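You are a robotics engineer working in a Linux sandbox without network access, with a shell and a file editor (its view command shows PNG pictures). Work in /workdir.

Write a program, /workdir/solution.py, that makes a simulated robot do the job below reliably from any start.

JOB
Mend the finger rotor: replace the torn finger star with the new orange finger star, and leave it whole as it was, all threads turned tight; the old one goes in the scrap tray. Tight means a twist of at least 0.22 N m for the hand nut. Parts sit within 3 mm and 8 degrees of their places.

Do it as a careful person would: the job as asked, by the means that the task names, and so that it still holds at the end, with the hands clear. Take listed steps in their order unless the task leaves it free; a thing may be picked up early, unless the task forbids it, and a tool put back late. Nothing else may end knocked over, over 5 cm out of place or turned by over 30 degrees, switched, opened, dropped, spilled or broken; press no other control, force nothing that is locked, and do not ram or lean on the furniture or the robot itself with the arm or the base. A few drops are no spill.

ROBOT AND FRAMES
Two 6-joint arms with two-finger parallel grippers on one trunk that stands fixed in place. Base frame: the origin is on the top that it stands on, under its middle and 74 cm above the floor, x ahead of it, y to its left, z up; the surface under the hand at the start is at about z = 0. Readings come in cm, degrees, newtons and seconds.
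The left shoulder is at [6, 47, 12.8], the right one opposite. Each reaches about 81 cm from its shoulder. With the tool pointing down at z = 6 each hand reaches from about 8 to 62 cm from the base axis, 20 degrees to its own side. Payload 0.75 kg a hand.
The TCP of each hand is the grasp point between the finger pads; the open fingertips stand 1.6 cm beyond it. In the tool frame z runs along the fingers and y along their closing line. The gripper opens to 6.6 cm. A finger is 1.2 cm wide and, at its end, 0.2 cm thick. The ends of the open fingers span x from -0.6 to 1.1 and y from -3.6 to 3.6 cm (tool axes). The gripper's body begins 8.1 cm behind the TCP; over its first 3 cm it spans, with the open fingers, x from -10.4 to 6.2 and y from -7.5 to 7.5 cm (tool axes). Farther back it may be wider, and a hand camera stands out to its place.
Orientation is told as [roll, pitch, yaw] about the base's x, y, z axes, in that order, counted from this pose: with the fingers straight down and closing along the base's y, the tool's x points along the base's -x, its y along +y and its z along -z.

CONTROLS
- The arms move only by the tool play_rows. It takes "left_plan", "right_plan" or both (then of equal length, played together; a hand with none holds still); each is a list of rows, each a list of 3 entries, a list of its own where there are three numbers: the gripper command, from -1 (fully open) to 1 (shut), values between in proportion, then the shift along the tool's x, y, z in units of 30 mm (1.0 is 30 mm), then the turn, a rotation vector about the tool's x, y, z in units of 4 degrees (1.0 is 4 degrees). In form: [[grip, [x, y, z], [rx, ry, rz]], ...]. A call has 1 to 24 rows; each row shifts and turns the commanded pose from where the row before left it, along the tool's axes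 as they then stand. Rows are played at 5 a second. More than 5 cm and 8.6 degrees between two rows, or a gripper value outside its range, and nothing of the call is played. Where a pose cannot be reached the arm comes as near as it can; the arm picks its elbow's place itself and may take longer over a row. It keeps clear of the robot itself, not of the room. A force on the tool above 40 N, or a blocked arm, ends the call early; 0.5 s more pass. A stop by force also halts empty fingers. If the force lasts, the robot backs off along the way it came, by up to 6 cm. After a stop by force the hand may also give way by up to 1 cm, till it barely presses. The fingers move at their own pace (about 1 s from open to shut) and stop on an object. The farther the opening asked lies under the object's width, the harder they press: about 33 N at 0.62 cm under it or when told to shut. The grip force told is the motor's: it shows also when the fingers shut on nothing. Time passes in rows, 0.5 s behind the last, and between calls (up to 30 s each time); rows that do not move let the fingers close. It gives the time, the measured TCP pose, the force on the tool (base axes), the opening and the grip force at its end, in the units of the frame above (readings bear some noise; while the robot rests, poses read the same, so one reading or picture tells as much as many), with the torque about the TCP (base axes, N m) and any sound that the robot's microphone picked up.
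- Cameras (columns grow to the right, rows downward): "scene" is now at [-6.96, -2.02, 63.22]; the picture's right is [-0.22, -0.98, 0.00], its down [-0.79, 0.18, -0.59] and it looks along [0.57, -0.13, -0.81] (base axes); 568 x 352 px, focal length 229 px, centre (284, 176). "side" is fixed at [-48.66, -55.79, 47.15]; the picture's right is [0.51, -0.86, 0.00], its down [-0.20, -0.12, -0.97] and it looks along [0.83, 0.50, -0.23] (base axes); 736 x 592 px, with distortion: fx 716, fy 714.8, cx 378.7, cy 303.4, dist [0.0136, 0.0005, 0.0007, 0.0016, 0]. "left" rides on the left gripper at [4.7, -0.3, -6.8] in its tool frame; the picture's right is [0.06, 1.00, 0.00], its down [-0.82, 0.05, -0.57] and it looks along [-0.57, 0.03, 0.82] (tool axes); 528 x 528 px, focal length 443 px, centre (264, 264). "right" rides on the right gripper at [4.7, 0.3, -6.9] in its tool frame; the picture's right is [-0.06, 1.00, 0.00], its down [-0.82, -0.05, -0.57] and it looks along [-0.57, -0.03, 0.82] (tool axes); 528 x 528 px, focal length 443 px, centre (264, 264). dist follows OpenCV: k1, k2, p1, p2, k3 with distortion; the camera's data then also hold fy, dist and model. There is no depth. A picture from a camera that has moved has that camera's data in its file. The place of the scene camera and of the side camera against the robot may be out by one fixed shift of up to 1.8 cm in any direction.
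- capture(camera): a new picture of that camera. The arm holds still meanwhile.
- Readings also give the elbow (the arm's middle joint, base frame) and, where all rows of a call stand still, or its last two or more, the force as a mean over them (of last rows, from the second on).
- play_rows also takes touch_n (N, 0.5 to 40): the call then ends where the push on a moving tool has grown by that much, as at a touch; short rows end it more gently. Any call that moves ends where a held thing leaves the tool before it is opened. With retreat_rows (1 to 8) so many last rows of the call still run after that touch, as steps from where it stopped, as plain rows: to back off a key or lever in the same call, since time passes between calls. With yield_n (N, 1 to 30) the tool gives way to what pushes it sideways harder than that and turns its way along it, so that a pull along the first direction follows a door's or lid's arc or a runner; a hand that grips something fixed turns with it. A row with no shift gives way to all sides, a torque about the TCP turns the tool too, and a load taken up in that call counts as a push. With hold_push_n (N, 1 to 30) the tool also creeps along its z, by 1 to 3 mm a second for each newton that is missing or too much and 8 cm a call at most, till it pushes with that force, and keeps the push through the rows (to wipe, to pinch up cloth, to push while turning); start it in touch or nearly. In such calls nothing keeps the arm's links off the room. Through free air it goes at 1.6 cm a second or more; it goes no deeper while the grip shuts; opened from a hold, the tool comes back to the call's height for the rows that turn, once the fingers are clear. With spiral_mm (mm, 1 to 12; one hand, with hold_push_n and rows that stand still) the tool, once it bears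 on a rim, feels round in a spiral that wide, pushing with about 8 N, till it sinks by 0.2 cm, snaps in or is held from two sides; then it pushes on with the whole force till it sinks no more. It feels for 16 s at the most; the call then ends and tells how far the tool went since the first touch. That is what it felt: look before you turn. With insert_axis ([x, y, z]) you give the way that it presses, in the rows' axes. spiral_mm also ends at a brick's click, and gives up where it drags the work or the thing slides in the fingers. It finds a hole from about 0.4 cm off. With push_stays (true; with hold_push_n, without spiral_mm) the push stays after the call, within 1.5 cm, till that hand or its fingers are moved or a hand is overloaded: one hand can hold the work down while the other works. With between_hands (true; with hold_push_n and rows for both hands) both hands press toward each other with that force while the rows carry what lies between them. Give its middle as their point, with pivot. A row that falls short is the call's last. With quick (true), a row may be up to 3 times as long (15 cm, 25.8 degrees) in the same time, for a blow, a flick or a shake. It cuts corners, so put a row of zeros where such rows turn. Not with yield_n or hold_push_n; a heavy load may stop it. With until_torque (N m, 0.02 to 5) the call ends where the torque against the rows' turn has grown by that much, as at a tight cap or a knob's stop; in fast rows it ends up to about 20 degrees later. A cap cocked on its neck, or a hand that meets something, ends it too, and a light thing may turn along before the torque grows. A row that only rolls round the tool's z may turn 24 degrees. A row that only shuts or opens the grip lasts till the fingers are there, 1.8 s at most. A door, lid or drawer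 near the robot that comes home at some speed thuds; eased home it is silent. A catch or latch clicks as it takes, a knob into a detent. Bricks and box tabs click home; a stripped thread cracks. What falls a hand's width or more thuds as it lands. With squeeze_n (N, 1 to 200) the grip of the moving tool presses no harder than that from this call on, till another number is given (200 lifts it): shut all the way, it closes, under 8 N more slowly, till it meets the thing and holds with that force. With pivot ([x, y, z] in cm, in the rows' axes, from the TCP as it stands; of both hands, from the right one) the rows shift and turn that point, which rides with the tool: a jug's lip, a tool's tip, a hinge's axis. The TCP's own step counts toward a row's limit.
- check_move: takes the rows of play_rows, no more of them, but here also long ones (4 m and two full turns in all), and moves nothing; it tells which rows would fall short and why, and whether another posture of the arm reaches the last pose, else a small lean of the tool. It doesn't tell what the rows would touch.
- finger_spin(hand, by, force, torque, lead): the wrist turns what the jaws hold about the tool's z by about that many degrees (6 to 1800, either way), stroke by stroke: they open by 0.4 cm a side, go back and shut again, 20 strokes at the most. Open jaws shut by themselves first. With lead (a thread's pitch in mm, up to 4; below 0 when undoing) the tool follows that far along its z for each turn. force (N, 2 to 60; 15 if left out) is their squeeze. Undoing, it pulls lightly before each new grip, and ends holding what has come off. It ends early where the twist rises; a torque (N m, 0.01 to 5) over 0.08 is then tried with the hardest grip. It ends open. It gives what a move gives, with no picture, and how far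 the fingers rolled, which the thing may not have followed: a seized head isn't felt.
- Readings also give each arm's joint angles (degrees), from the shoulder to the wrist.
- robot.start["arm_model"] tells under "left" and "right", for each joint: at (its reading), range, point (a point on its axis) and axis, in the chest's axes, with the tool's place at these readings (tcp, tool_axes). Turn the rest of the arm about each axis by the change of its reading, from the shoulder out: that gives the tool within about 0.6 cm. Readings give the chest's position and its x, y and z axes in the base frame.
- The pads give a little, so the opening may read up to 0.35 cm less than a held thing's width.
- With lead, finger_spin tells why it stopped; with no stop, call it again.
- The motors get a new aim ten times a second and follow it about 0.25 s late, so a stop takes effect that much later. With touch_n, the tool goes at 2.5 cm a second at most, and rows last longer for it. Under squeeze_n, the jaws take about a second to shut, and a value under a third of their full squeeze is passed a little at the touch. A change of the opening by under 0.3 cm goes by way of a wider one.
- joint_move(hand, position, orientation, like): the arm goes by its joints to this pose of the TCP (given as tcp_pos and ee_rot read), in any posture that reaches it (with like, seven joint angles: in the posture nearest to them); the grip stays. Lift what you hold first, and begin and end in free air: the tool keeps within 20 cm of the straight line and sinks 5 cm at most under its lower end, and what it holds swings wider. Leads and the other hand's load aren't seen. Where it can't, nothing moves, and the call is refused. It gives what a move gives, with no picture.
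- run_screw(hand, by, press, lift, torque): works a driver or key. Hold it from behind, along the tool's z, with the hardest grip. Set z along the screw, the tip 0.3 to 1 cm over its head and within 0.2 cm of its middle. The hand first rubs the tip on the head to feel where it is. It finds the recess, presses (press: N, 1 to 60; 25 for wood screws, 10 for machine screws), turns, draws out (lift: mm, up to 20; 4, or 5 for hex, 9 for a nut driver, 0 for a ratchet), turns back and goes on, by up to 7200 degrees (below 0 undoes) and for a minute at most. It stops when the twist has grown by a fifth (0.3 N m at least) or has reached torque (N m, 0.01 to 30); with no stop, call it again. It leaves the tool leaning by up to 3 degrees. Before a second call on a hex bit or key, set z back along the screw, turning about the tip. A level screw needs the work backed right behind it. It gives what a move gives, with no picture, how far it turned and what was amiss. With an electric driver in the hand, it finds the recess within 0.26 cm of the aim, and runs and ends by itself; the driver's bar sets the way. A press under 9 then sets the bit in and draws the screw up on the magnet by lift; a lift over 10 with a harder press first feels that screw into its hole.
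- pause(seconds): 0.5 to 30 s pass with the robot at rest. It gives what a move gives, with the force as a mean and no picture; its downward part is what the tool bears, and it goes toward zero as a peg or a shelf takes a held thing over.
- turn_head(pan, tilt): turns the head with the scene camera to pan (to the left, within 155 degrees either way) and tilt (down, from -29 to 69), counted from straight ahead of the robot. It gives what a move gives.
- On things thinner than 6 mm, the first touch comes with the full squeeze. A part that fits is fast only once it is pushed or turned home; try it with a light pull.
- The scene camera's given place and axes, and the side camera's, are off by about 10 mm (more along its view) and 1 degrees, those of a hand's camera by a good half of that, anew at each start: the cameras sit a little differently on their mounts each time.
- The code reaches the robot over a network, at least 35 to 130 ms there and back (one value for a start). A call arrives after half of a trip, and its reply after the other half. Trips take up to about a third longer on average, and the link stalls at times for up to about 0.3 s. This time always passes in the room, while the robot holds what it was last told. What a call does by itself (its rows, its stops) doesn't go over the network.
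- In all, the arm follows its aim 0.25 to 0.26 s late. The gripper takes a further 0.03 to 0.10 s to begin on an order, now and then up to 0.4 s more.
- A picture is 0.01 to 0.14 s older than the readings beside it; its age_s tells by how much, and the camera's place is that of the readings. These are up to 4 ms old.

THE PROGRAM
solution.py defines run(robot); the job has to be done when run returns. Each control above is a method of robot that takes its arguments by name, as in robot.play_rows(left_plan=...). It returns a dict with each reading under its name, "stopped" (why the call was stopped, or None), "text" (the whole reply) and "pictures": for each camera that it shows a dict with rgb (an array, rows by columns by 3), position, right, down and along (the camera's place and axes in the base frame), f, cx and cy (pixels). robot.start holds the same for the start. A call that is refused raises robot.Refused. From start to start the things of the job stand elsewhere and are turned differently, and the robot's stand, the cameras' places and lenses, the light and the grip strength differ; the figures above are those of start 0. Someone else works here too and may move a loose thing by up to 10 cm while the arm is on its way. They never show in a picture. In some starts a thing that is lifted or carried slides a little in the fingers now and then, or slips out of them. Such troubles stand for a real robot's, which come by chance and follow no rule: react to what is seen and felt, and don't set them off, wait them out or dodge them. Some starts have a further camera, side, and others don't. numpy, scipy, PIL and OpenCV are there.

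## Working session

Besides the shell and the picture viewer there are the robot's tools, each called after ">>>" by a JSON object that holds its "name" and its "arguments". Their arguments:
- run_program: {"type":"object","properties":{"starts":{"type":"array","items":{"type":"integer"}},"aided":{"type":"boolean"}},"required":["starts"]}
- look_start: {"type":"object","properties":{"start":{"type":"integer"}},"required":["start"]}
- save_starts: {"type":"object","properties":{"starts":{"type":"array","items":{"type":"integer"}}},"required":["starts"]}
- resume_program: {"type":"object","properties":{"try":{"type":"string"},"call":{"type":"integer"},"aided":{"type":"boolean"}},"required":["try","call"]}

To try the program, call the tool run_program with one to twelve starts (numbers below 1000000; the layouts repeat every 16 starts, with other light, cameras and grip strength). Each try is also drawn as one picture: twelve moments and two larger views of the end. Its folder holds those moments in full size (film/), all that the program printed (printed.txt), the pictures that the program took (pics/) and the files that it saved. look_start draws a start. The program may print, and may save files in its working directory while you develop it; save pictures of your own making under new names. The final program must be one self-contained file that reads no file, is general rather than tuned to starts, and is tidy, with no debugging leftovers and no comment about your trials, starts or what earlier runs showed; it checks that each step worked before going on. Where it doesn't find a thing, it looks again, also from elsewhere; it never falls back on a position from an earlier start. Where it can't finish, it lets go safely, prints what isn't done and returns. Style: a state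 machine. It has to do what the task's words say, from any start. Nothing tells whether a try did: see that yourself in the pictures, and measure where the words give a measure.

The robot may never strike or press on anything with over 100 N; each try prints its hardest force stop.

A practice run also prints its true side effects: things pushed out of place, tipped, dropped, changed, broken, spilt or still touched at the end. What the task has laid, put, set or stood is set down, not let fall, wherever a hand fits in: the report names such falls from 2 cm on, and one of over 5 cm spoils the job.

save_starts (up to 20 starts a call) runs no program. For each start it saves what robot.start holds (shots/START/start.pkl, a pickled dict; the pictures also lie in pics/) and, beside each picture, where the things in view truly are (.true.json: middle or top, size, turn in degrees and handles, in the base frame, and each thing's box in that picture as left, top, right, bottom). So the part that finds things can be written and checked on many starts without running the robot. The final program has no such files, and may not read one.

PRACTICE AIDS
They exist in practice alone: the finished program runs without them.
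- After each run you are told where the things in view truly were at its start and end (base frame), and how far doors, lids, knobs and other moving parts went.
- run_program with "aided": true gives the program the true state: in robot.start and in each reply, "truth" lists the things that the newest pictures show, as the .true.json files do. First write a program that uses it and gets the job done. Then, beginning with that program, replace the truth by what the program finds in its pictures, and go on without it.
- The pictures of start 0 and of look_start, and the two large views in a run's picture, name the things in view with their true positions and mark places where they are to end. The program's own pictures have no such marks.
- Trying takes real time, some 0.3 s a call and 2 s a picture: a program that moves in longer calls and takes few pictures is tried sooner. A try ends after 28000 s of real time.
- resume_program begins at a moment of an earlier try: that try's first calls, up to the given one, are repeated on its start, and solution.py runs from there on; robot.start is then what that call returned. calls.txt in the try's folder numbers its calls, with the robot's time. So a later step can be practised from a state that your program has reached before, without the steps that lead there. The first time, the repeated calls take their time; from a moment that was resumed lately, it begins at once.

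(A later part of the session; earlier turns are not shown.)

View /workdir/v/scenes0.png

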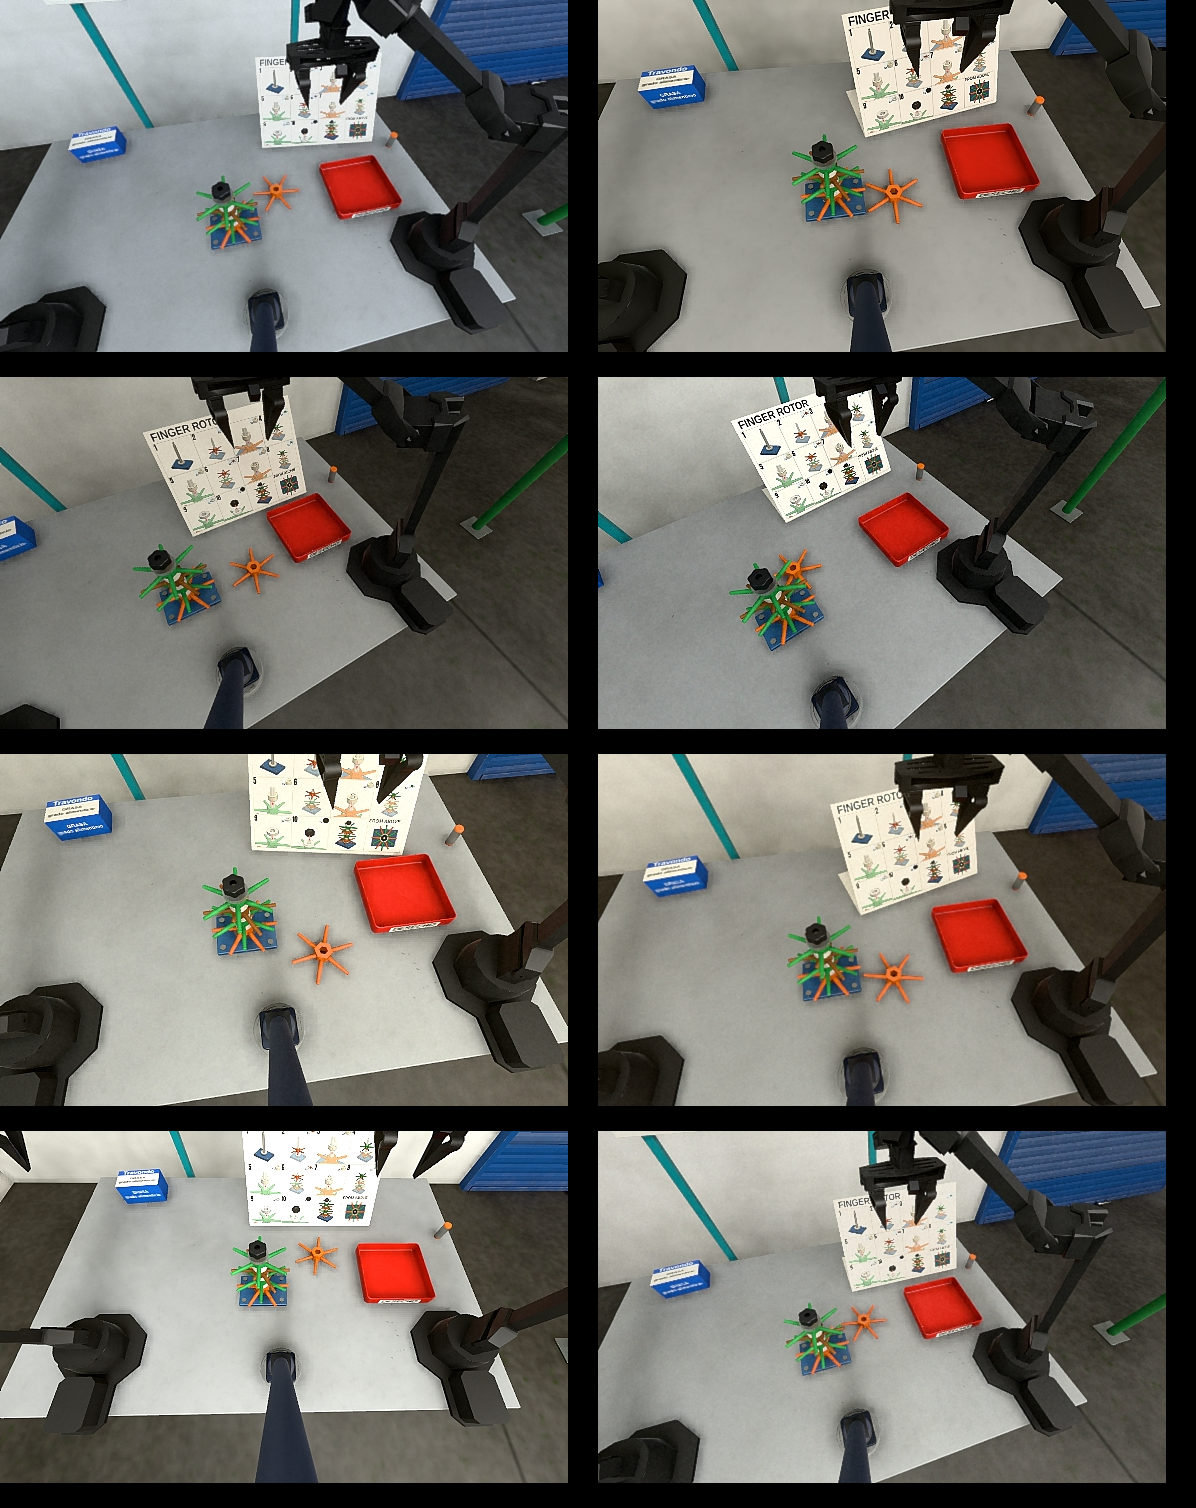

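View /workdir/v/scenes1.png

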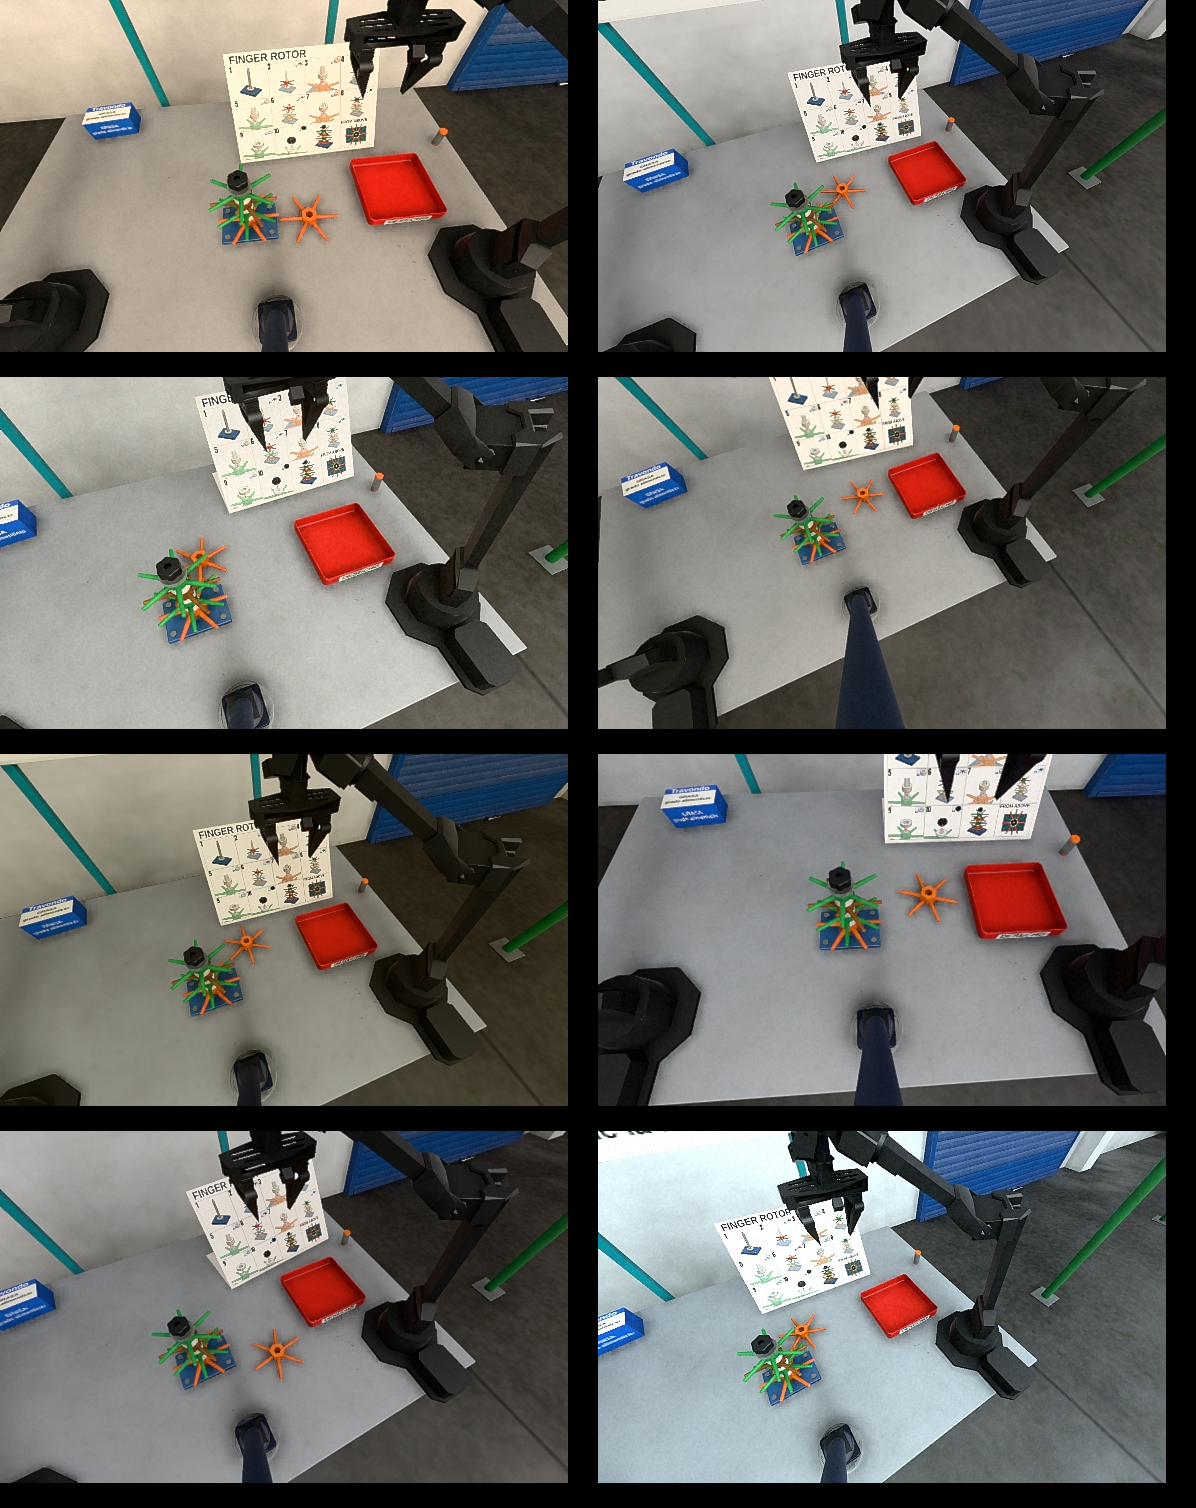

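View /workdir/v/side0.png

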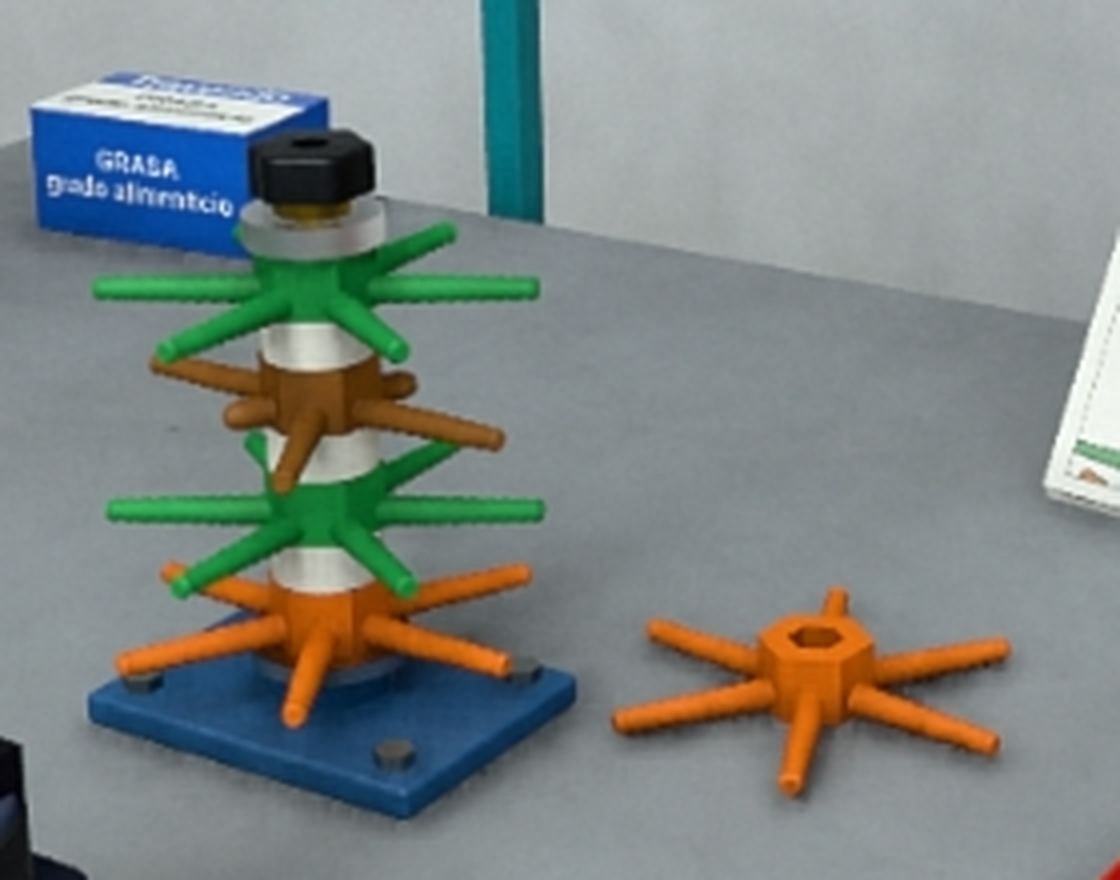

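```bash
mkdir -p /workdir/dev && cd /workdir && cat > dev/base.py <<'EOF'
import numpy as np, pickle, json, time
from scipy.spatial.transform import Rotation as Rot
R0 = np.diag([-1.0, 1.0, -1.0])
def rot_of(rpy): return Rot.from_euler('xyz', rpy, degrees=True).as_matrix() @ R0
def rpy_of(R): return Rot.from_matrix(R @ R0.T).as_euler('xyz', degrees=True)
class Arm:
    def __init__(s, robot, side):
        s.robot, s.side = robot, side
        s.take(robot.start); s.grip = -1.0
    def take(s, r):
        s.r = r
        s.p = np.array(r[s.side+'_tcp_pos'], float); s.R = rot_of(r[s.side+'_ee_rot'])
    def rows(s, p, R, step=2.5, ang=7.0, grip=None):
        if grip is not None: s.grip = grip
        d = np.array(p) - s.p; rv = Rot.from_matrix(s.R.T @ R).as_rotvec()
        n = int(max(1, np.ceil(np.linalg.norm(d)/step), np.ceil(np.degrees(np.linalg.norm(rv))/ang)))
        out = []
        for i in range(n):
            Ri = s.R @ Rot.from_rotvec(rv*i/n).as_matrix()
            out.append([s.grip, (Ri.T @ d/n/3).tolist(), (np.degrees(rv)/n/4).tolist()])
        return out
    def play(s, rows, **kw):
        for i in range(0, len(rows), 24):
            t=time.time()
            r = s.robot.play_rows(**{s.side+'_plan': rows[i:i+24]}, **kw); s.take(r)
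            print(s.side, 'n', len(rows[i:i+24]), 't', r['time'], 'p', s.p, 'rot', r[s.side+'_ee_rot'], 'F', r[s.side+'_ft_force'], 'T', r[s.side+'_ft_torque'], 'w', r[s.side+'_width'], r[s.side+'_grasp_force'], 'stop', r['stopped'], list(r.get('pictures',{})), 'real %.1f'%(time.time()-t))
            if r['stopped']: break
        return r
    def go(s, p, rpy, **kw):
        print('go', p, rpy)
        return s.play(s.rows(p, rot_of(rpy), **kw))
def save(name, r):
    pickle.dump(r, open(name+'.pkl','wb'))
EOF
cat > dev/e1.py <<'EOF'
def run(robot):
    R = Arm(robot,'right'); L = Arm(robot,'left')
    r=R.go([36,-26,30],[0,-25,-8]); print(r['text']); print(r.keys())
    r=robot.capture(camera='right'); print(r['text']); save('a0',r)
    R.go([30,-19,36],[0,0,0])
    for i,(p,o) in enumerate([([23.5,5,34],[0,0,0]),([23.5,5,27],[0,0,0]),([23.5,5,24],[0,0,0]),([23.5,5,27],[0,0,60]),([23.5,5,27],[0,0,90]),([23.5,5,34],[0,0,90]),([32.9,-9,30],[0,0,0]),([32.9,-9,12],[0,0,0]),([32.9,-9,6],[0,0,0]),([32.9,-9,30],[0,0,0])]):
        R.go(p,o); R.go(p,o)
        save('b%d'%i, robot.capture(camera='right'))
EOF
cat dev/base.py dev/e1.py > solution.py
```

```text
(no output)
```

>>> {"name": "run_program", "arguments": {"starts": [0], "aided": true}}

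```text
start 0: the program ran to its end; ended at 25 s after 33 calls; force stops 0; side effects: none; picture: runs/002_start0/film.png
truly, at the start (base frame, cm): orange finger star middle [23.5, 5.0, 4.2], turned -90.0 degrees; spacer middle [23.5, 5.0, 6.2], turned -90.0 degrees; green finger star middle [23.5, 5.0, 8.2], turned -90.0 degrees; spacer middle [23.5, 5.0, 10.2], turned -90.0 degrees; orange finger star middle [32.9, -9.0, 1.2], turned -157.0 degrees; spacer middle [23.5, 5.0, 14.2], turned -90.0 degrees; green finger star middle [23.5, 5.0, 16.2], turned -90.0 degrees; pressure ring middle [23.5, 5.0, 17.9], turned -90.0 degrees; hand nut middle [23.5, 5.0, 19.5], turned -90.0 degrees; torn finger star middle [23.5, 5.0, 12.2], turned -90.0 degrees; rotor scrap top [29.0, -35.0, 0.4], turned -90.0 degrees; scrap tray middle [29.0, -35.0, 1.8], turned -90.0 degrees; leaflet middle [60.2, -30.1, 13.3], turned -98.0 degrees
truly, at the end (base frame, cm): orange finger star middle [23.5, 5.0, 4.2], turned -90.0 degrees; spacer middle [23.5, 5.0, 6.2], turned -90.0 degrees; green finger star middle [23.5, 5.0, 8.2], turned -90.0 degrees; spacer middle [23.5, 5.0, 10.2], turned -90.0 degrees; orange finger star middle [32.9, -9.0, 1.2], turned -157.0 degrees; spacer middle [23.5, 5.0, 14.2], turned -90.0 degrees; green finger star middle [23.5, 5.0, 16.2], turned -90.0 degrees; pressure ring middle [23.5, 5.0, 17.9], turned -90.0 degrees; hand nut middle [23.5, 5.0, 19.5], turned -90.0 degrees; torn finger star middle [23.5, 5.0, 12.2], turned -90.0 degrees; rotor scrap top [29.0, -35.0, 0.4], turned -90.0 degrees; scrap tray middle [29.0, -35.0, 1.8], turned -90.0 degrees; leaflet middle [60.2, -30.1, 13.3], turned -98.0 degrees
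 [0.07, -0.02, 0.06] w 6.6 0.0 stop None [] real 1.0
go [23.5, 5, 24] [0, 0, 0]
right n 5 t 9.6 p [25.23 -2.82 29.89] rot [0.6, -0.8, -0.1] F [-1.8, -4.5, -2.2] T [-0.05, 0.07, 0.02] w 6.6 0.1 stop None [] real 0.8
go [23.5, 5, 27] [0, 0, 60]
right n 9 t 10.4 p [25.18 -2.47 29.59] rot [0.7, -0.7, 2.8] F [-1.4, -2.8, -1.0] T [0.08, -0.05, -0.08] w 6.6 0.1 stop None [] real 0.8
go [23.5, 5, 27] [0, 0, 60]
right n 9 t 11.2 p [24.91 -2.18 29.41] rot [0.7, -0.9, 6.1] F [-0.6, -3.0, 0.9] T [-0.19, 0.18, 0.01] w 6.6 0.0 stop None [] real 0.9
go [23.5, 5, 27] [0, 0, 90]
right n 12 t 12.1 p [24.9  -2.04 29.33] rot [0.9, -0.9, 9.4] F [-0.9, -3.2, 0.7] T [-0.24, 0.05, -0.06] w 6.6 0.0 stop None [] real 1.5
go [23.5, 5, 27] [0, 0, 90]
right n 12 t 13.0 p [24.8  -1.57 28.74] rot [0.7, -0.8, 13.5] F [-0.8, -4.2, -1.7] T [0.22, -0.06, 0.03] w 6.6 0.0 stop None [] real 1.8
go [23.5, 5, 34] [0, 0, 90]
right n 11 t 13.8 p [24.71 -1.66 29.  ] rot [0.9, -1.0, 14.7] F [-2.4, -3.1, -0.8] T [0.17, -0.17, -0.05] w 6.6 0.1 stop None [] real 1.2
go [23.5, 5, 34] [0, 0, 90]
right n 11 t 14.6 p [24.67 -1.58 29.  ] rot [1.1, -1.0, 15.9] F [-1.6, -3.6, 0.4] T [0.17, -0.15, -0.01] w 6.6 0.1 stop None [] real 1.1
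go [32.9, -9, 30] [0, 0, 0]
right n 5 t 16.2 p [33.11 -8.37 28.52] rot [-1.1, 1.0, 0.6] F [11.1, 14.5, 8.9] T [0.07, -0.12, -0.04] w 6.6 0.0 stop None [] real 2.5
go [32.9, -9, 30] [0, 0, 0]
right n 1 t 17.0 p [32.94 -8.99 29.72] rot [-0.7, 0.3, 0.2] F [-0.8, -0.7, -6.2] T [0.24, -0.08, 0.07] w 6.6 0.1 stop None [] real 1.4
go [32.9, -9, 12] [0, 0, 0]
right n 8 t 19.2 p [33.15 -8.95 13.82] rot [1.4, -0.9, -0.3] F [3.7, 4.5, 3.4] T [-0.21, 0.09, 0.04] w 6.6 0.0 stop None [] real 2.8
go [32.9, -9, 12] [0, 0, 0]
right n 1 t 20.0 p [32.9  -8.97 12.61] rot [1.1, -0.7, -0.3] F [2.4, 1.7, 4.7] T [-0.2, 0.15, -0.01] w 6.6 0.2 stop None [] real 0.7
go [32.9, -9, 6] [0, 0, 0]
right n 3 t 21.2 p [32.74 -9.06  6.04] rot [-0.2, 0.1, 0.0] F [0.9, 1.8, 2.9] T [-0.14, 0.2, -0.04] w 6.6 0.1 stop None [] real 1.3
go [32.9, -9, 6] [0, 0, 0]
right n 1 t 22.0 p [32.72 -9.07  5.65] rot [-0.5, 0.3, 0.1] F [-3.2, -3.5, 1.9] T [-0.05, 0.12, -0.01] w 6.6 0.0 stop None [] real 0.8
go [32.9, -9, 30] [0, 0, 0]
right n 10 t 24.6 p [33.02 -8.96 29.69] rot [0.0, 0.0, -0.1] F [-8.0, -12.9, -9.7] T [0.08, -0.11, 0.01] w 6.6 0.0 stop None [] real 3.0
go [32.9, -9, 30] [0, 0, 0]
right n 1 t 25.4 p [32.92 -9.02 29.97] rot [0.0, 0.0, -0.1] F [-8.0, -12.4, -10.9] T [0.17, -0.17, 0.01] w 6.6 0.1 stop None [] real 1.1
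```

```bash
cd /workdir; ls runs/002_start0 runs/002_start0/pics | head -80; cat runs/002_start0/printed.txt | cut -c1-600 | head -90; cat runs/002_start0/calls.txt | head -20 | cut -c1-300
```

```text
runs/002_start0:
a0.pkl
b0.pkl
b1.pkl
b2.pkl
b3.pkl
b4.pkl
b5.pkl
b6.pkl
b7.pkl
b8.pkl
b9.pkl
calls.txt
film
film.png
pics
printed.txt
solution.py

runs/002_start0/pics:
000_left.json
000_left.png
000_right.json
000_right.png
000_scene.json
000_scene.png
000_side.json
000_side.png
002_right.json
002_right.png
007_right.json
007_right.png
010_right.json
010_right.png
013_right.json
013_right.png
017_right.json
017_right.png
020_right.json
020_right.png
023_right.json
023_right.png
027_right.json
027_right.png
030_right.json
030_right.png
034_right.json
034_right.png
037_right.json
037_right.png
go [36, -26, 30] [0, -25, -8]
right n 5 t 1.7 p [ 35.89 -25.62  29.44] rot [-0.6, -23.9, -7.3] F [5.3, 7.4, 5.4] T [-0.11, 0.23, -0.02] w 6.6 0.0 stop None [] real 1.6
time: 1.7
left_tcp_pos: [30.03, 46.99, 35.39]
left_ee_rot: [0.1, 0.3, -0.1]
left_ft_force: [-2.5, -0.5, -2.6]
left_ft_torque: [0.05, -0.18, 0.01]
left_width: 6.6
left_grasp_force: 0.1
left_joint angles: [0.1, -17.4, 0.0, 83.4, -0.1, 114.3, -0.1]
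left_elbow: [2.7, 47.0, 43.19]
right_tcp_pos: [35.89, -25.62, 29.44]
right_ee_rot: [-0.6, -23.9, -7.3]
right_ft_force: [5.3, 7.4, 5.4]
right_ft_torque: [-0.11, 0.23, -0.02]
right_width: 6.6
right_grasp_force: 0.0
right_joint angles: [45.9, -7.8, 0.0, 89.5, -19.4, 84.4, 52.8]
right_elbow: [7.31, -45.71, 43.29]
right joints allow a turn about the tool's z of: [120.0, -220.0]
chest position: [-0.0, -0.02, 12.8]
chest axes: [[1.0, 0.0, 0.0], [0.0, 1.0, 0.0], [0.0, 0.0, 1.0]]
head pan, tilt: [-12.6, 53.9]
dict_keys(['stopped', 'text', 'time', 'left_tcp_pos', 'left_ee_rot', 'left_ft_force', 'left_ft_torque', 'left_width', 'left_grasp_force', 'left_joint angles', 'left_elbow', 'right_tcp_pos', 'right_ee_rot', 'right_ft_force', 'right_ft_torque', 'right_width', 'right_grasp_force', 'right_joint angles', 'right_elbow', "right joints allow a turn about the tool's z of", 'chest position', 'chest axes', 'head pan, tilt', 'truth', 'pictures'])
taken
go [30, -19, 36] [0, 0, 0]
right n 5 t 3.3 p [ 30.08 -19.6   36.7 ] rot [0.5, -1.5, -0.6] F [-6.3, -7.5, -9.9] T [0.08, -0.13, -0.03] w 6.6 0.1 stop None [] real 1.5
go [23.5, 5, 34] [0, 0, 0]
right n 11 t 4.9 p [ 27.56 -10.6   35.54] rot [0.5, -1.0, -0.2] F [-6.0, -13.0, -12.4] T [0.24, -0.06, 0.02] w 6.6 0.0 stop None [] real 1.5
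go [23.5, 5, 34] [0, 0, 0]
right n 7 t 5.8 p [ 27.38 -10.21  35.32] rot [0.5, -0.9, -0.3] F [-6.7, -13.0, -11.6] T [-0.03, -0.02, -0.01] w 6.6 0.0 stop None [] real 1.0
go [23.5, 5, 27] [0, 0, 0]
right n 8 t 7.0 p [26.5  -7.41 33.77] rot [0.7, -0.9, -0.2] F [-5.9, -12.1, -10.6] T [0.2, -0.16, 0.03] w 6.6 0.1 stop None [] real 1.1
go [23.5, 5, 27] [0, 0, 0]
right n 6 t 7.8 p [26.15 -6.32 32.88] rot [0.4, -0.7, -0.2] F [-4.3, -11.6, -7.5] T [-0.1, 0.05, 0.04] w 6.6 0.0 stop None [] real 0.8
go [23.5, 5, 24] [0, 0, 0]
right n 6 t 8.8 p [25.5  -3.45 30.51] rot [0.6, -0.8, -0.1] F [-2.4, -5.6, -2.0] T [0.07, -0.02, 0.06] w 6.6 0.0 stop None [] real 1.0
go [23.5, 5, 24] [0, 0, 0]
right n 5 t 9.6 p [25.23 -2.82 29.89] rot [0.6, -0.8, -0.1] F [-1.8, -4.5, -2.2] T [-0.05, 0.07, 0.02] w 6.6 0.1 stop None [] real 0.8
go [23.5, 5, 27] [0, 0, 60]
right n 9 t 10.4 p [25.18 -2.47 29.59] rot [0.7, -0.7, 2.8] F [-1.4, -2.8, -1.0] T [0.08, -0.05, -0.08] w 6.6 0.1 stop None [] real 0.8
go [23.5, 5, 27] [0, 0, 60]
right n 9 t 11.2 p [24.91 -2.18 29.41] rot [0.7, -0.9, 6.1] F [-0.6, -3.0, 0.9] T [-0.19, 0.18, 0.01] w 6.6 0.0 stop None [] real 0.9
go [23.5, 5, 27] [0, 0, 90]
right n 12 t 12.1 p [24.9  -2.04 29.33] rot [0.9, -0.9, 9.4] F [-0.9, -3.2, 0.7] T [-0.24, 0.05, -0.06] w 6.6 0.0 stop None [] real 1.5
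go [23.5, 5, 27] [0, 0, 90]
right n 12 t 13.0 p [24.8  -1.57 28.74] rot [0.7, -0.8, 13.5] F [-0.8, -4.2, -1.7] T [0.22, -0.06, 0.03] w 6.6 0.0 stop None [] real 1.8
go [23.5, 5, 34] [0, 0, 90]
right n 11 t 13.8 p [24.71 -1.66 29.  ] rot [0.9, -1.0, 14.7] F [-2.4, -3.1, -0.8] T [0.17, -0.17, -0.05] w 6.6 0.1 stop None [] real 1.2
go [23.5, 5, 34] [0, 0, 90]
right n 11 t 14.6 p [24.67 -1.58 29.  ] rot [1.1, -1.0, 15.9] F [-1.6, -3.6, 0.4] T [0.17, -0.15, -0.01] w 6.6 0.1 stop None [] real 1.1
go [32.9, -9, 30] [0, 0, 0]
right n 5 t 16.2 p [33.11 -8.37 28.52] rot [-1.1, 1.0, 0.6] F [11.1, 14.5, 8.9] T [0.07, -0.12, -0.04] w 6.6 0.0 stop None [] real 2.5
go [32.9, -9, 30] [0, 0, 0]
right n 1 t 17.0 p [32.94 -8.99 29.72] rot [-0.7, 0.3, 0.2] F [-0.8, -0.7, -6.2] T [0.24, -0.08, 0.07] w 6.6 0.1 stop None [] real 1.4
go [32.9, -9, 12] [0, 0, 0]
right n 8 t 19.2 p [33.15 -8.95 13.82] rot [1.4, -0.9, -0.3] F [3.7, 4.5, 3.4] T [-0.21, 0.09, 0.04] w 6.6 0.0 stop None [] real 2.8
go [32.9, -9, 12] [0, 0, 0]
right n 1 t 20.0 p [32.9  -8.97 12.61] rot [1.1, -0.7, -0.3] F [2.4, 1.7, 4.7] T [-0.2, 0.15, -0.01] w 6.6 0.2 stop None [] real 0.7
go [32.9, -9, 6] [0, 0, 0]
right n 3 t 21.2 p [32.74 -9.06  6.04] rot [-0.2, 0.1, 0.0] F [0.9, 1.8, 2.9] T [-0.14, 0.2, -0.04] w 6.6 0.1 stop None [] real 1.3
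go [32.9, -9, 6] [0, 0, 0]
right n 1 t 22.0 p [32.72 -9.07  5.65] rot [-0.5, 0.3, 0.1] F [-3.2, -3.5, 1.9] T [-0.05, 0.12, -0.01] w 6.6 0.0 stop None [] real 0.8
go [32.9, -9, 30] [0, 0, 0]
right n 10 t 24.6 p [33.02 -8.96 29.69] rot [0.0, 0.0, -0.1] F [-8.0, -12.9, -9.7] T [0.08, -0.11, 0.01] w 6.6 0.0 stop None [] real 3.0
go [32.9, -9, 30] [0, 0, 0]
right n 1 t 25.4 p [32.92 -9.02 29.97] rot [0.0, 0.0, -0.1] F [-8.0, -12.4, -10.9] T [0.17, -0.17, 0.01] w 6.6 0.1 stop None [] real 1.1
1 1.7 s play_rows
2 1.8 s capture
3 3.3 s play_rows
4 4.9 s play_rows
5 5.8 s play_rows
6 6.1 s capture
7 7.0 s play_rows
8 7.8 s play_rows
9 7.9 s capture
10 8.8 s play_rows
11 9.6 s play_rows
12 9.7 s capture
13 10.4 s play_rows
14 11.2 s play_rows
15 11.3 s capture
16 12.1 s play_rows
17 13.0 s play_rows
18 13.1 s capture
19 13.8 s play_rows
20 14.6 s play_rows
```

```bash
cd /workdir; cat > dev/mont.py <<'EOF'
import sys
from PIL import Image, ImageDraw
def mont(files, out, cols=3, scale=1.0, crop=None):
    ims=[Image.open(f).convert('RGB') for f in files]
    if crop: ims=[i.crop(crop) for i in ims]
    ims=[i.resize((int(i.width*scale),int(i.height*scale)),Image.LANCZOS) for i in ims]
    W=max(i.width for i in ims);H=max(i.height for i in ims)
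    rows=(len(ims)+cols-1)//cols
    M=Image.new('RGB',(W*cols,H*rows))
    for k,i in enumerate(ims):
        ImageDraw.Draw(i).text((3,3),files[k].split('/')[-1],fill=(255,255,0))
        M.paste(i,((k%cols)*W,(k//cols)*H))
    M.save(out)
if __name__=='__main__':
    mont(sys.argv[4:],sys.argv[1],int(sys.argv[2]),float(sys.argv[3]))
EOF
P=runs/002_start0/pics; python3 dev/mont.py v/a.png 1 2 $P/002_right.png;  python3 dev/mont.py v/b.png 2 1 $P/013_right.png $P/023_right.png $P/030_right.png $P/034_right.png
python3 -c "
from PIL import Image
Image.open('v/a.png').rotate(180).save('v/a.png')"
```

```text
(no output)
```

View /workdir/v/a.png

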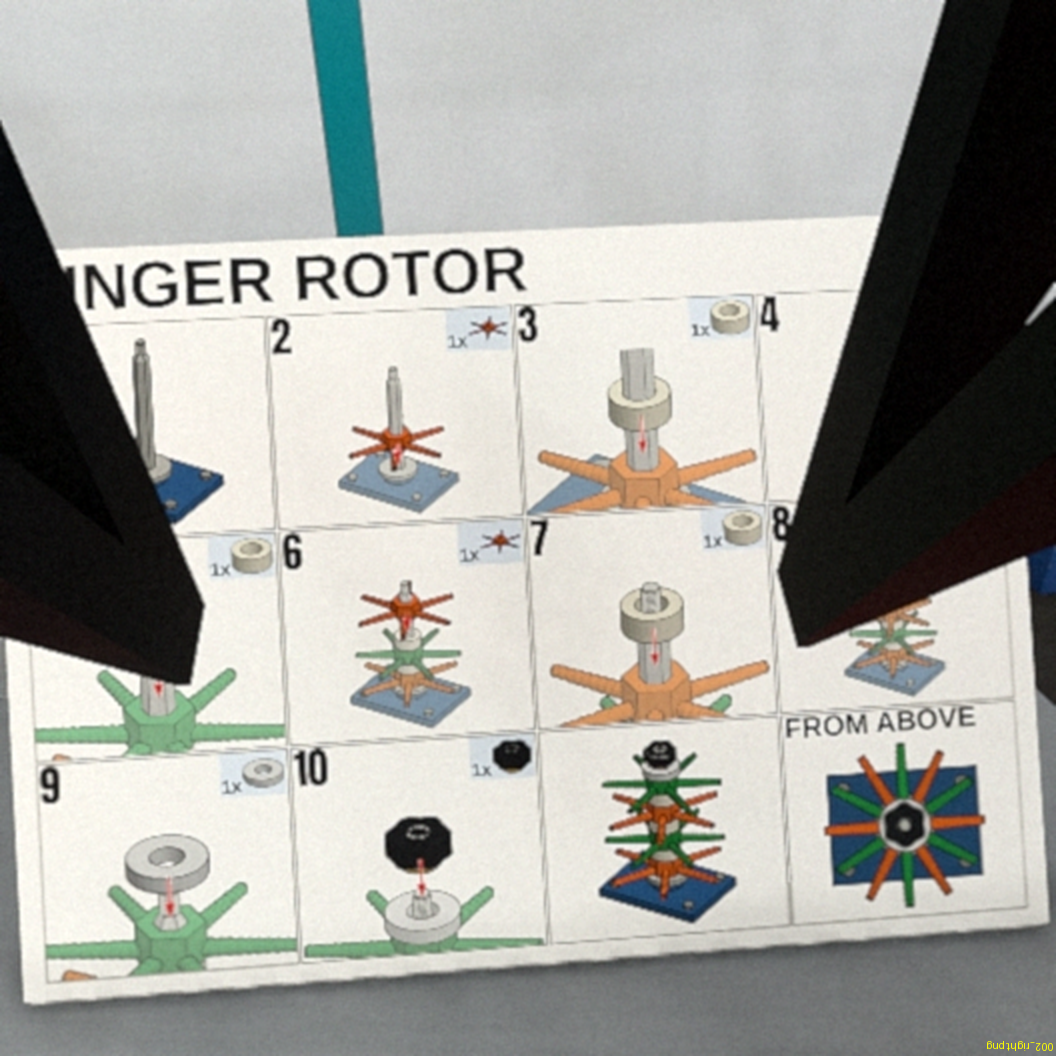

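View /workdir/v/b.png

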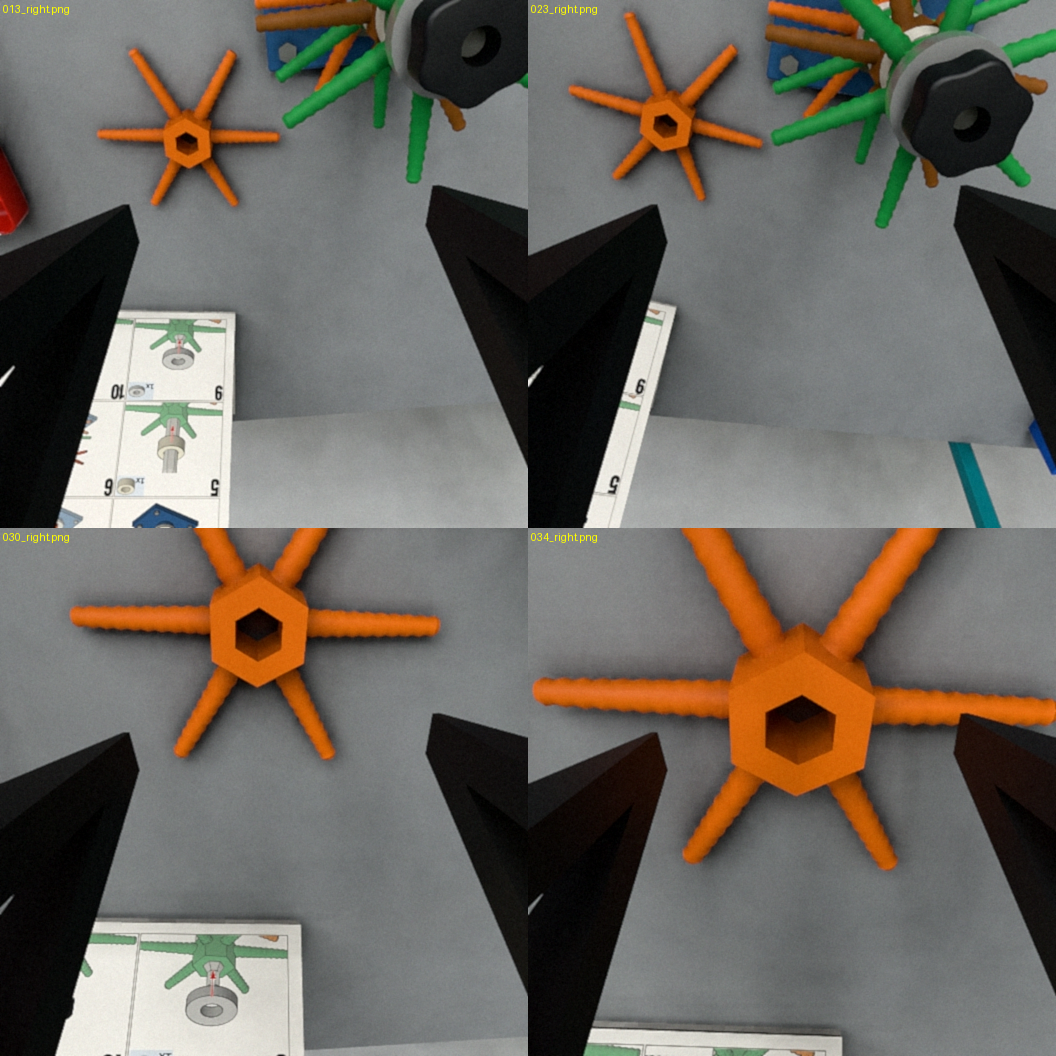

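```bash
cd /workdir; cat > dev/e2.py <<'EOF'
def run(robot):
    R = Arm(robot,'right'); L = Arm(robot,'left')
    print(robot.check_move(left_plan=L.rows([23.5,5,31],rot_of([0,0,0]),step=100,ang=100)))
    print(robot.check_move(right_plan=R.rows([23.5,5,24],rot_of([0,0,0]),step=100,ang=100))['text'])
    L.go([23.5,20,31],[0,0,0])
    Z=[[-1,[0,0,0],[0,0,0]]]
    L.go([23.5,5,31],[0,0,0])
    for k in range(4): L.play(Z*2)
    r=robot.pause(seconds=2); L.take(r); print('pause',L.p)
    save('b0', robot.capture(camera='left'))
    for d in ([0.1,0,0],[0.1,0,0],[0.1,0,0],[-0.1,0,0],[-0.1,0,0],[-0.1,0,0],[0,0.1,0],[0,0.1,0],[0,0.1,0],[0,-0.1,0],[0,-0.1,0],[0,-0.1,0],[0,0,0.1],[0,0,0.1],[0,0,0.1],[0,0,-0.1],[0,0,-0.1],[0,0,-0.1]):
        print(d); L.play([[-1,d,[0,0,0]]]+Z*2)
    for i,(p,o) in enumerate([([23.5,5,27],[0,0,0]),([23.5,5,24],[0,0,0]),([23.5,5,27],[0,0,60]),([23.5,5,27],[0,0,120]),([23.5,5,27],[0,0,-60]),([23.5,5,27],[0,0,-120]),([18,5,27],[0,0,0]),([15,5,27],[0,0,0])]):
        L.go(p,o); L.play(Z*3); L.go(p,o); L.play(Z*3)
        print(L.r['left_joint angles'])
        save('c%d'%i, robot.capture(camera='left'))
    L.go([23.5,30,30],[0,0,0])
    # side views with the right hand
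    for i,(p,o) in enumerate([([23.5,-12,26],[0,0,90]),([23.5,-12,20],[20,0,90]),([23.5,-10,18],[40,0,90])]):
        o=rpy_of(Rot.from_euler('x',o[0],degrees=True).as_matrix()@rot_of([0,0,90]))
        R.go(p,o); R.play(Z*3)
        save('d%d'%i, robot.capture(camera='right'))
EOF
cat dev/base.py dev/e2.py > solution.py
```

```text
(no output)
```

>>> {"name": "run_program", "arguments": {"starts": [0], "aided": true}}

```text
start 0: the program ran to its end; ended at 89 s after 78 calls; force stops 0; side effects: none; picture: runs/003_start0/film.png
truly, at the start (base frame, cm): orange finger star middle [23.5, 5.0, 4.2], turned -90.0 degrees; spacer middle [23.5, 5.0, 6.2], turned -90.0 degrees; green finger star middle [23.5, 5.0, 8.2], turned -90.0 degrees; spacer middle [23.5, 5.0, 10.2], turned -90.0 degrees; orange finger star middle [32.9, -9.0, 1.2], turned -157.0 degrees; spacer middle [23.5, 5.0, 14.2], turned -90.0 degrees; green finger star middle [23.5, 5.0, 16.2], turned -90.0 degrees; pressure ring middle [23.5, 5.0, 17.9], turned -90.0 degrees; hand nut middle [23.5, 5.0, 19.5], turned -90.0 degrees; torn finger star middle [23.5, 5.0, 12.2], turned -90.0 degrees; rotor scrap top [29.0, -35.0, 0.4], turned -90.0 degrees; scrap tray middle [29.0, -35.0, 1.8], turned -90.0 degrees; leaflet middle [60.2, -30.1, 13.3], turned -98.0 degrees
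truly, at the end (base frame, cm): orange finger star middle [23.5, 5.0, 4.2], turned -90.0 degrees; spacer middle [23.5, 5.0, 6.2], turned -90.0 degrees; green finger star middle [23.5, 5.0, 8.2], turned -90.0 degrees; spacer middle [23.5, 5.0, 10.2], turned -90.0 degrees; orange finger star middle [32.9, -9.0, 1.2], turned -157.0 degrees; spacer middle [23.5, 5.0, 14.2], turned -90.0 degrees; green finger star middle [23.5, 5.0, 16.2], turned -90.0 degrees; pressure ring middle [23.5, 5.0, 17.9], turned -90.0 degrees; hand nut middle [23.5, 5.0, 19.5], turned -90.0 degrees; torn finger star middle [23.5, 5.0, 12.2], turned -90.0 degrees; rotor scrap top [29.0, -35.0, 0.4], turned -90.0 degrees; scrap tray middle [29.0, -35.0, 1.8], turned -90.0 degrees; leaflet middle [60.2, -30.1, 13.3], turned -98.0 degrees
0.0] F [3.0, -6.0, 2.2] T [0.23, 0.12, 0.01] w 6.6 0.1 stop None [] real 1.1
[67.4, 22.3, 0.0, 51.0, 0.0, 106.9, -52.6]
go [18, 5, 27] [0, 0, 0]
left n 18 t 69.6 p [18.21  4.57 26.45] rot [0.7, 0.0, -0.5] F [3.2, -10.5, 3.2] T [-0.28, -0.08, 0.0] w 6.6 0.2 stop None [] real 4.2
left n 3 t 70.8 p [18.2   4.6  26.47] rot [0.7, 0.0, -0.4] F [3.0, -10.6, 2.9] T [-0.2, -0.12, -0.01] w 6.6 0.0 stop None [] real 1.6
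go [18, 5, 27] [0, 0, 0]
left n 1 t 71.5 p [17.91  5.16 27.03] rot [-0.1, -0.2, 0.3] F [5.2, -13.9, 7.3] T [0.27, 0.0, -0.02] w 6.6 0.1 stop None [] real 0.8
left n 3 t 72.7 p [17.9   5.18 27.03] rot [-0.1, -0.2, 0.3] F [4.6, -14.1, 6.9] T [0.24, 0.01, 0.02] w 6.6 0.1 stop None [] real 1.6
[74.2, 16.7, 0.0, 59.5, -0.1, 103.7, 74.4]
go [15, 5, 27] [0, 0, 0]
left n 2 t 73.7 p [15.01  4.83 27.06] rot [0.0, -0.2, -0.1] F [3.3, -14.4, 5.7] T [-0.14, -0.04, -0.02] w 6.6 0.0 stop None [] real 1.2
left n 3 t 74.9 p [14.96  4.85 27.07] rot [0.0, -0.2, -0.1] F [3.7, -13.7, 5.0] T [-0.14, -0.02, -0.02] w 6.6 0.0 stop None [] real 1.0
go [15, 5, 27] [0, 0, 0]
left n 1 t 75.7 p [14.91  5.04 26.98] rot [0.3, -0.1, -0.1] F [2.2, -14.0, 6.7] T [0.2, 0.05, -0.02] w 6.6 0.1 stop None [] real 1.6
left n 3 t 76.8 p [14.87  5.12 27.08] rot [0.1, -0.1, -0.1] F [2.6, -14.6, 5.6] T [0.26, -0.03, 0.05] w 6.6 0.0 stop None [] real 1.5
[78.1, 15.3, 0.0, 61.5, -0.1, 103.4, 77.9]
go [23.5, 30, 30] [0, 0, 0]
left n 11 t 79.7 p [23.6  30.15 29.92] rot [-1.7, 0.2, 0.2] F [5.4, -5.9, 3.8] T [-0.14, -0.25, 0.05] w 6.6 0.1 stop None [] real 3.2
go [23.5, -12, 26] [ 0.  0. 90.]
right n 13 t 82.9 p [ 23.56 -12.02  26.02] rot [-0.2, 0.3, 89.5] F [3.6, 6.3, 4.5] T [-0.16, 0.15, -0.01] w 6.6 0.1 stop None [] real 4.0
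right n 3 t 84.0 p [ 23.56 -12.    26.  ] rot [-0.2, 0.2, 89.6] F [3.0, 4.3, 4.8] T [-0.19, 0.18, 0.0] w 6.6 0.0 stop None [] real 2.0
go [23.5, -12, 20] [  0. -20.  90.]
right n 3 t 85.3 p [ 23.46 -11.74  19.47] rot [0.5, -18.7, 90.5] F [4.4, 9.2, 2.4] T [-0.18, 0.02, 0.02] w 6.6 0.0 stop None [] real 1.5
right n 3 t 86.4 p [ 23.48 -11.77  19.4 ] rot [0.5, -19.0, 90.3] F [4.5, 8.4, 2.6] T [-0.26, 0.04, 0.05] w 6.6 0.0 stop None [] real 1.5
go [23.5, -10, 18] [ 1.27222187e-14 -4.00000000e+01  9.00000000e+01]
right n 4 t 87.8 p [ 23.47 -10.1   18.06] rot [-0.2, -40.0, 90.6] F [5.1, 8.1, 2.1] T [-0.13, 0.06, 0.11] w 6.6 0.0 stop None [] real 1.7
right n 3 t 89.0 p [ 23.45 -10.09  18.05] rot [0.0, -40.3, 90.3] F [5.5, 7.2, 1.0] T [-0.22, 0.1, 0.15] w 6.6 0.1 stop None [] real 1.3
```

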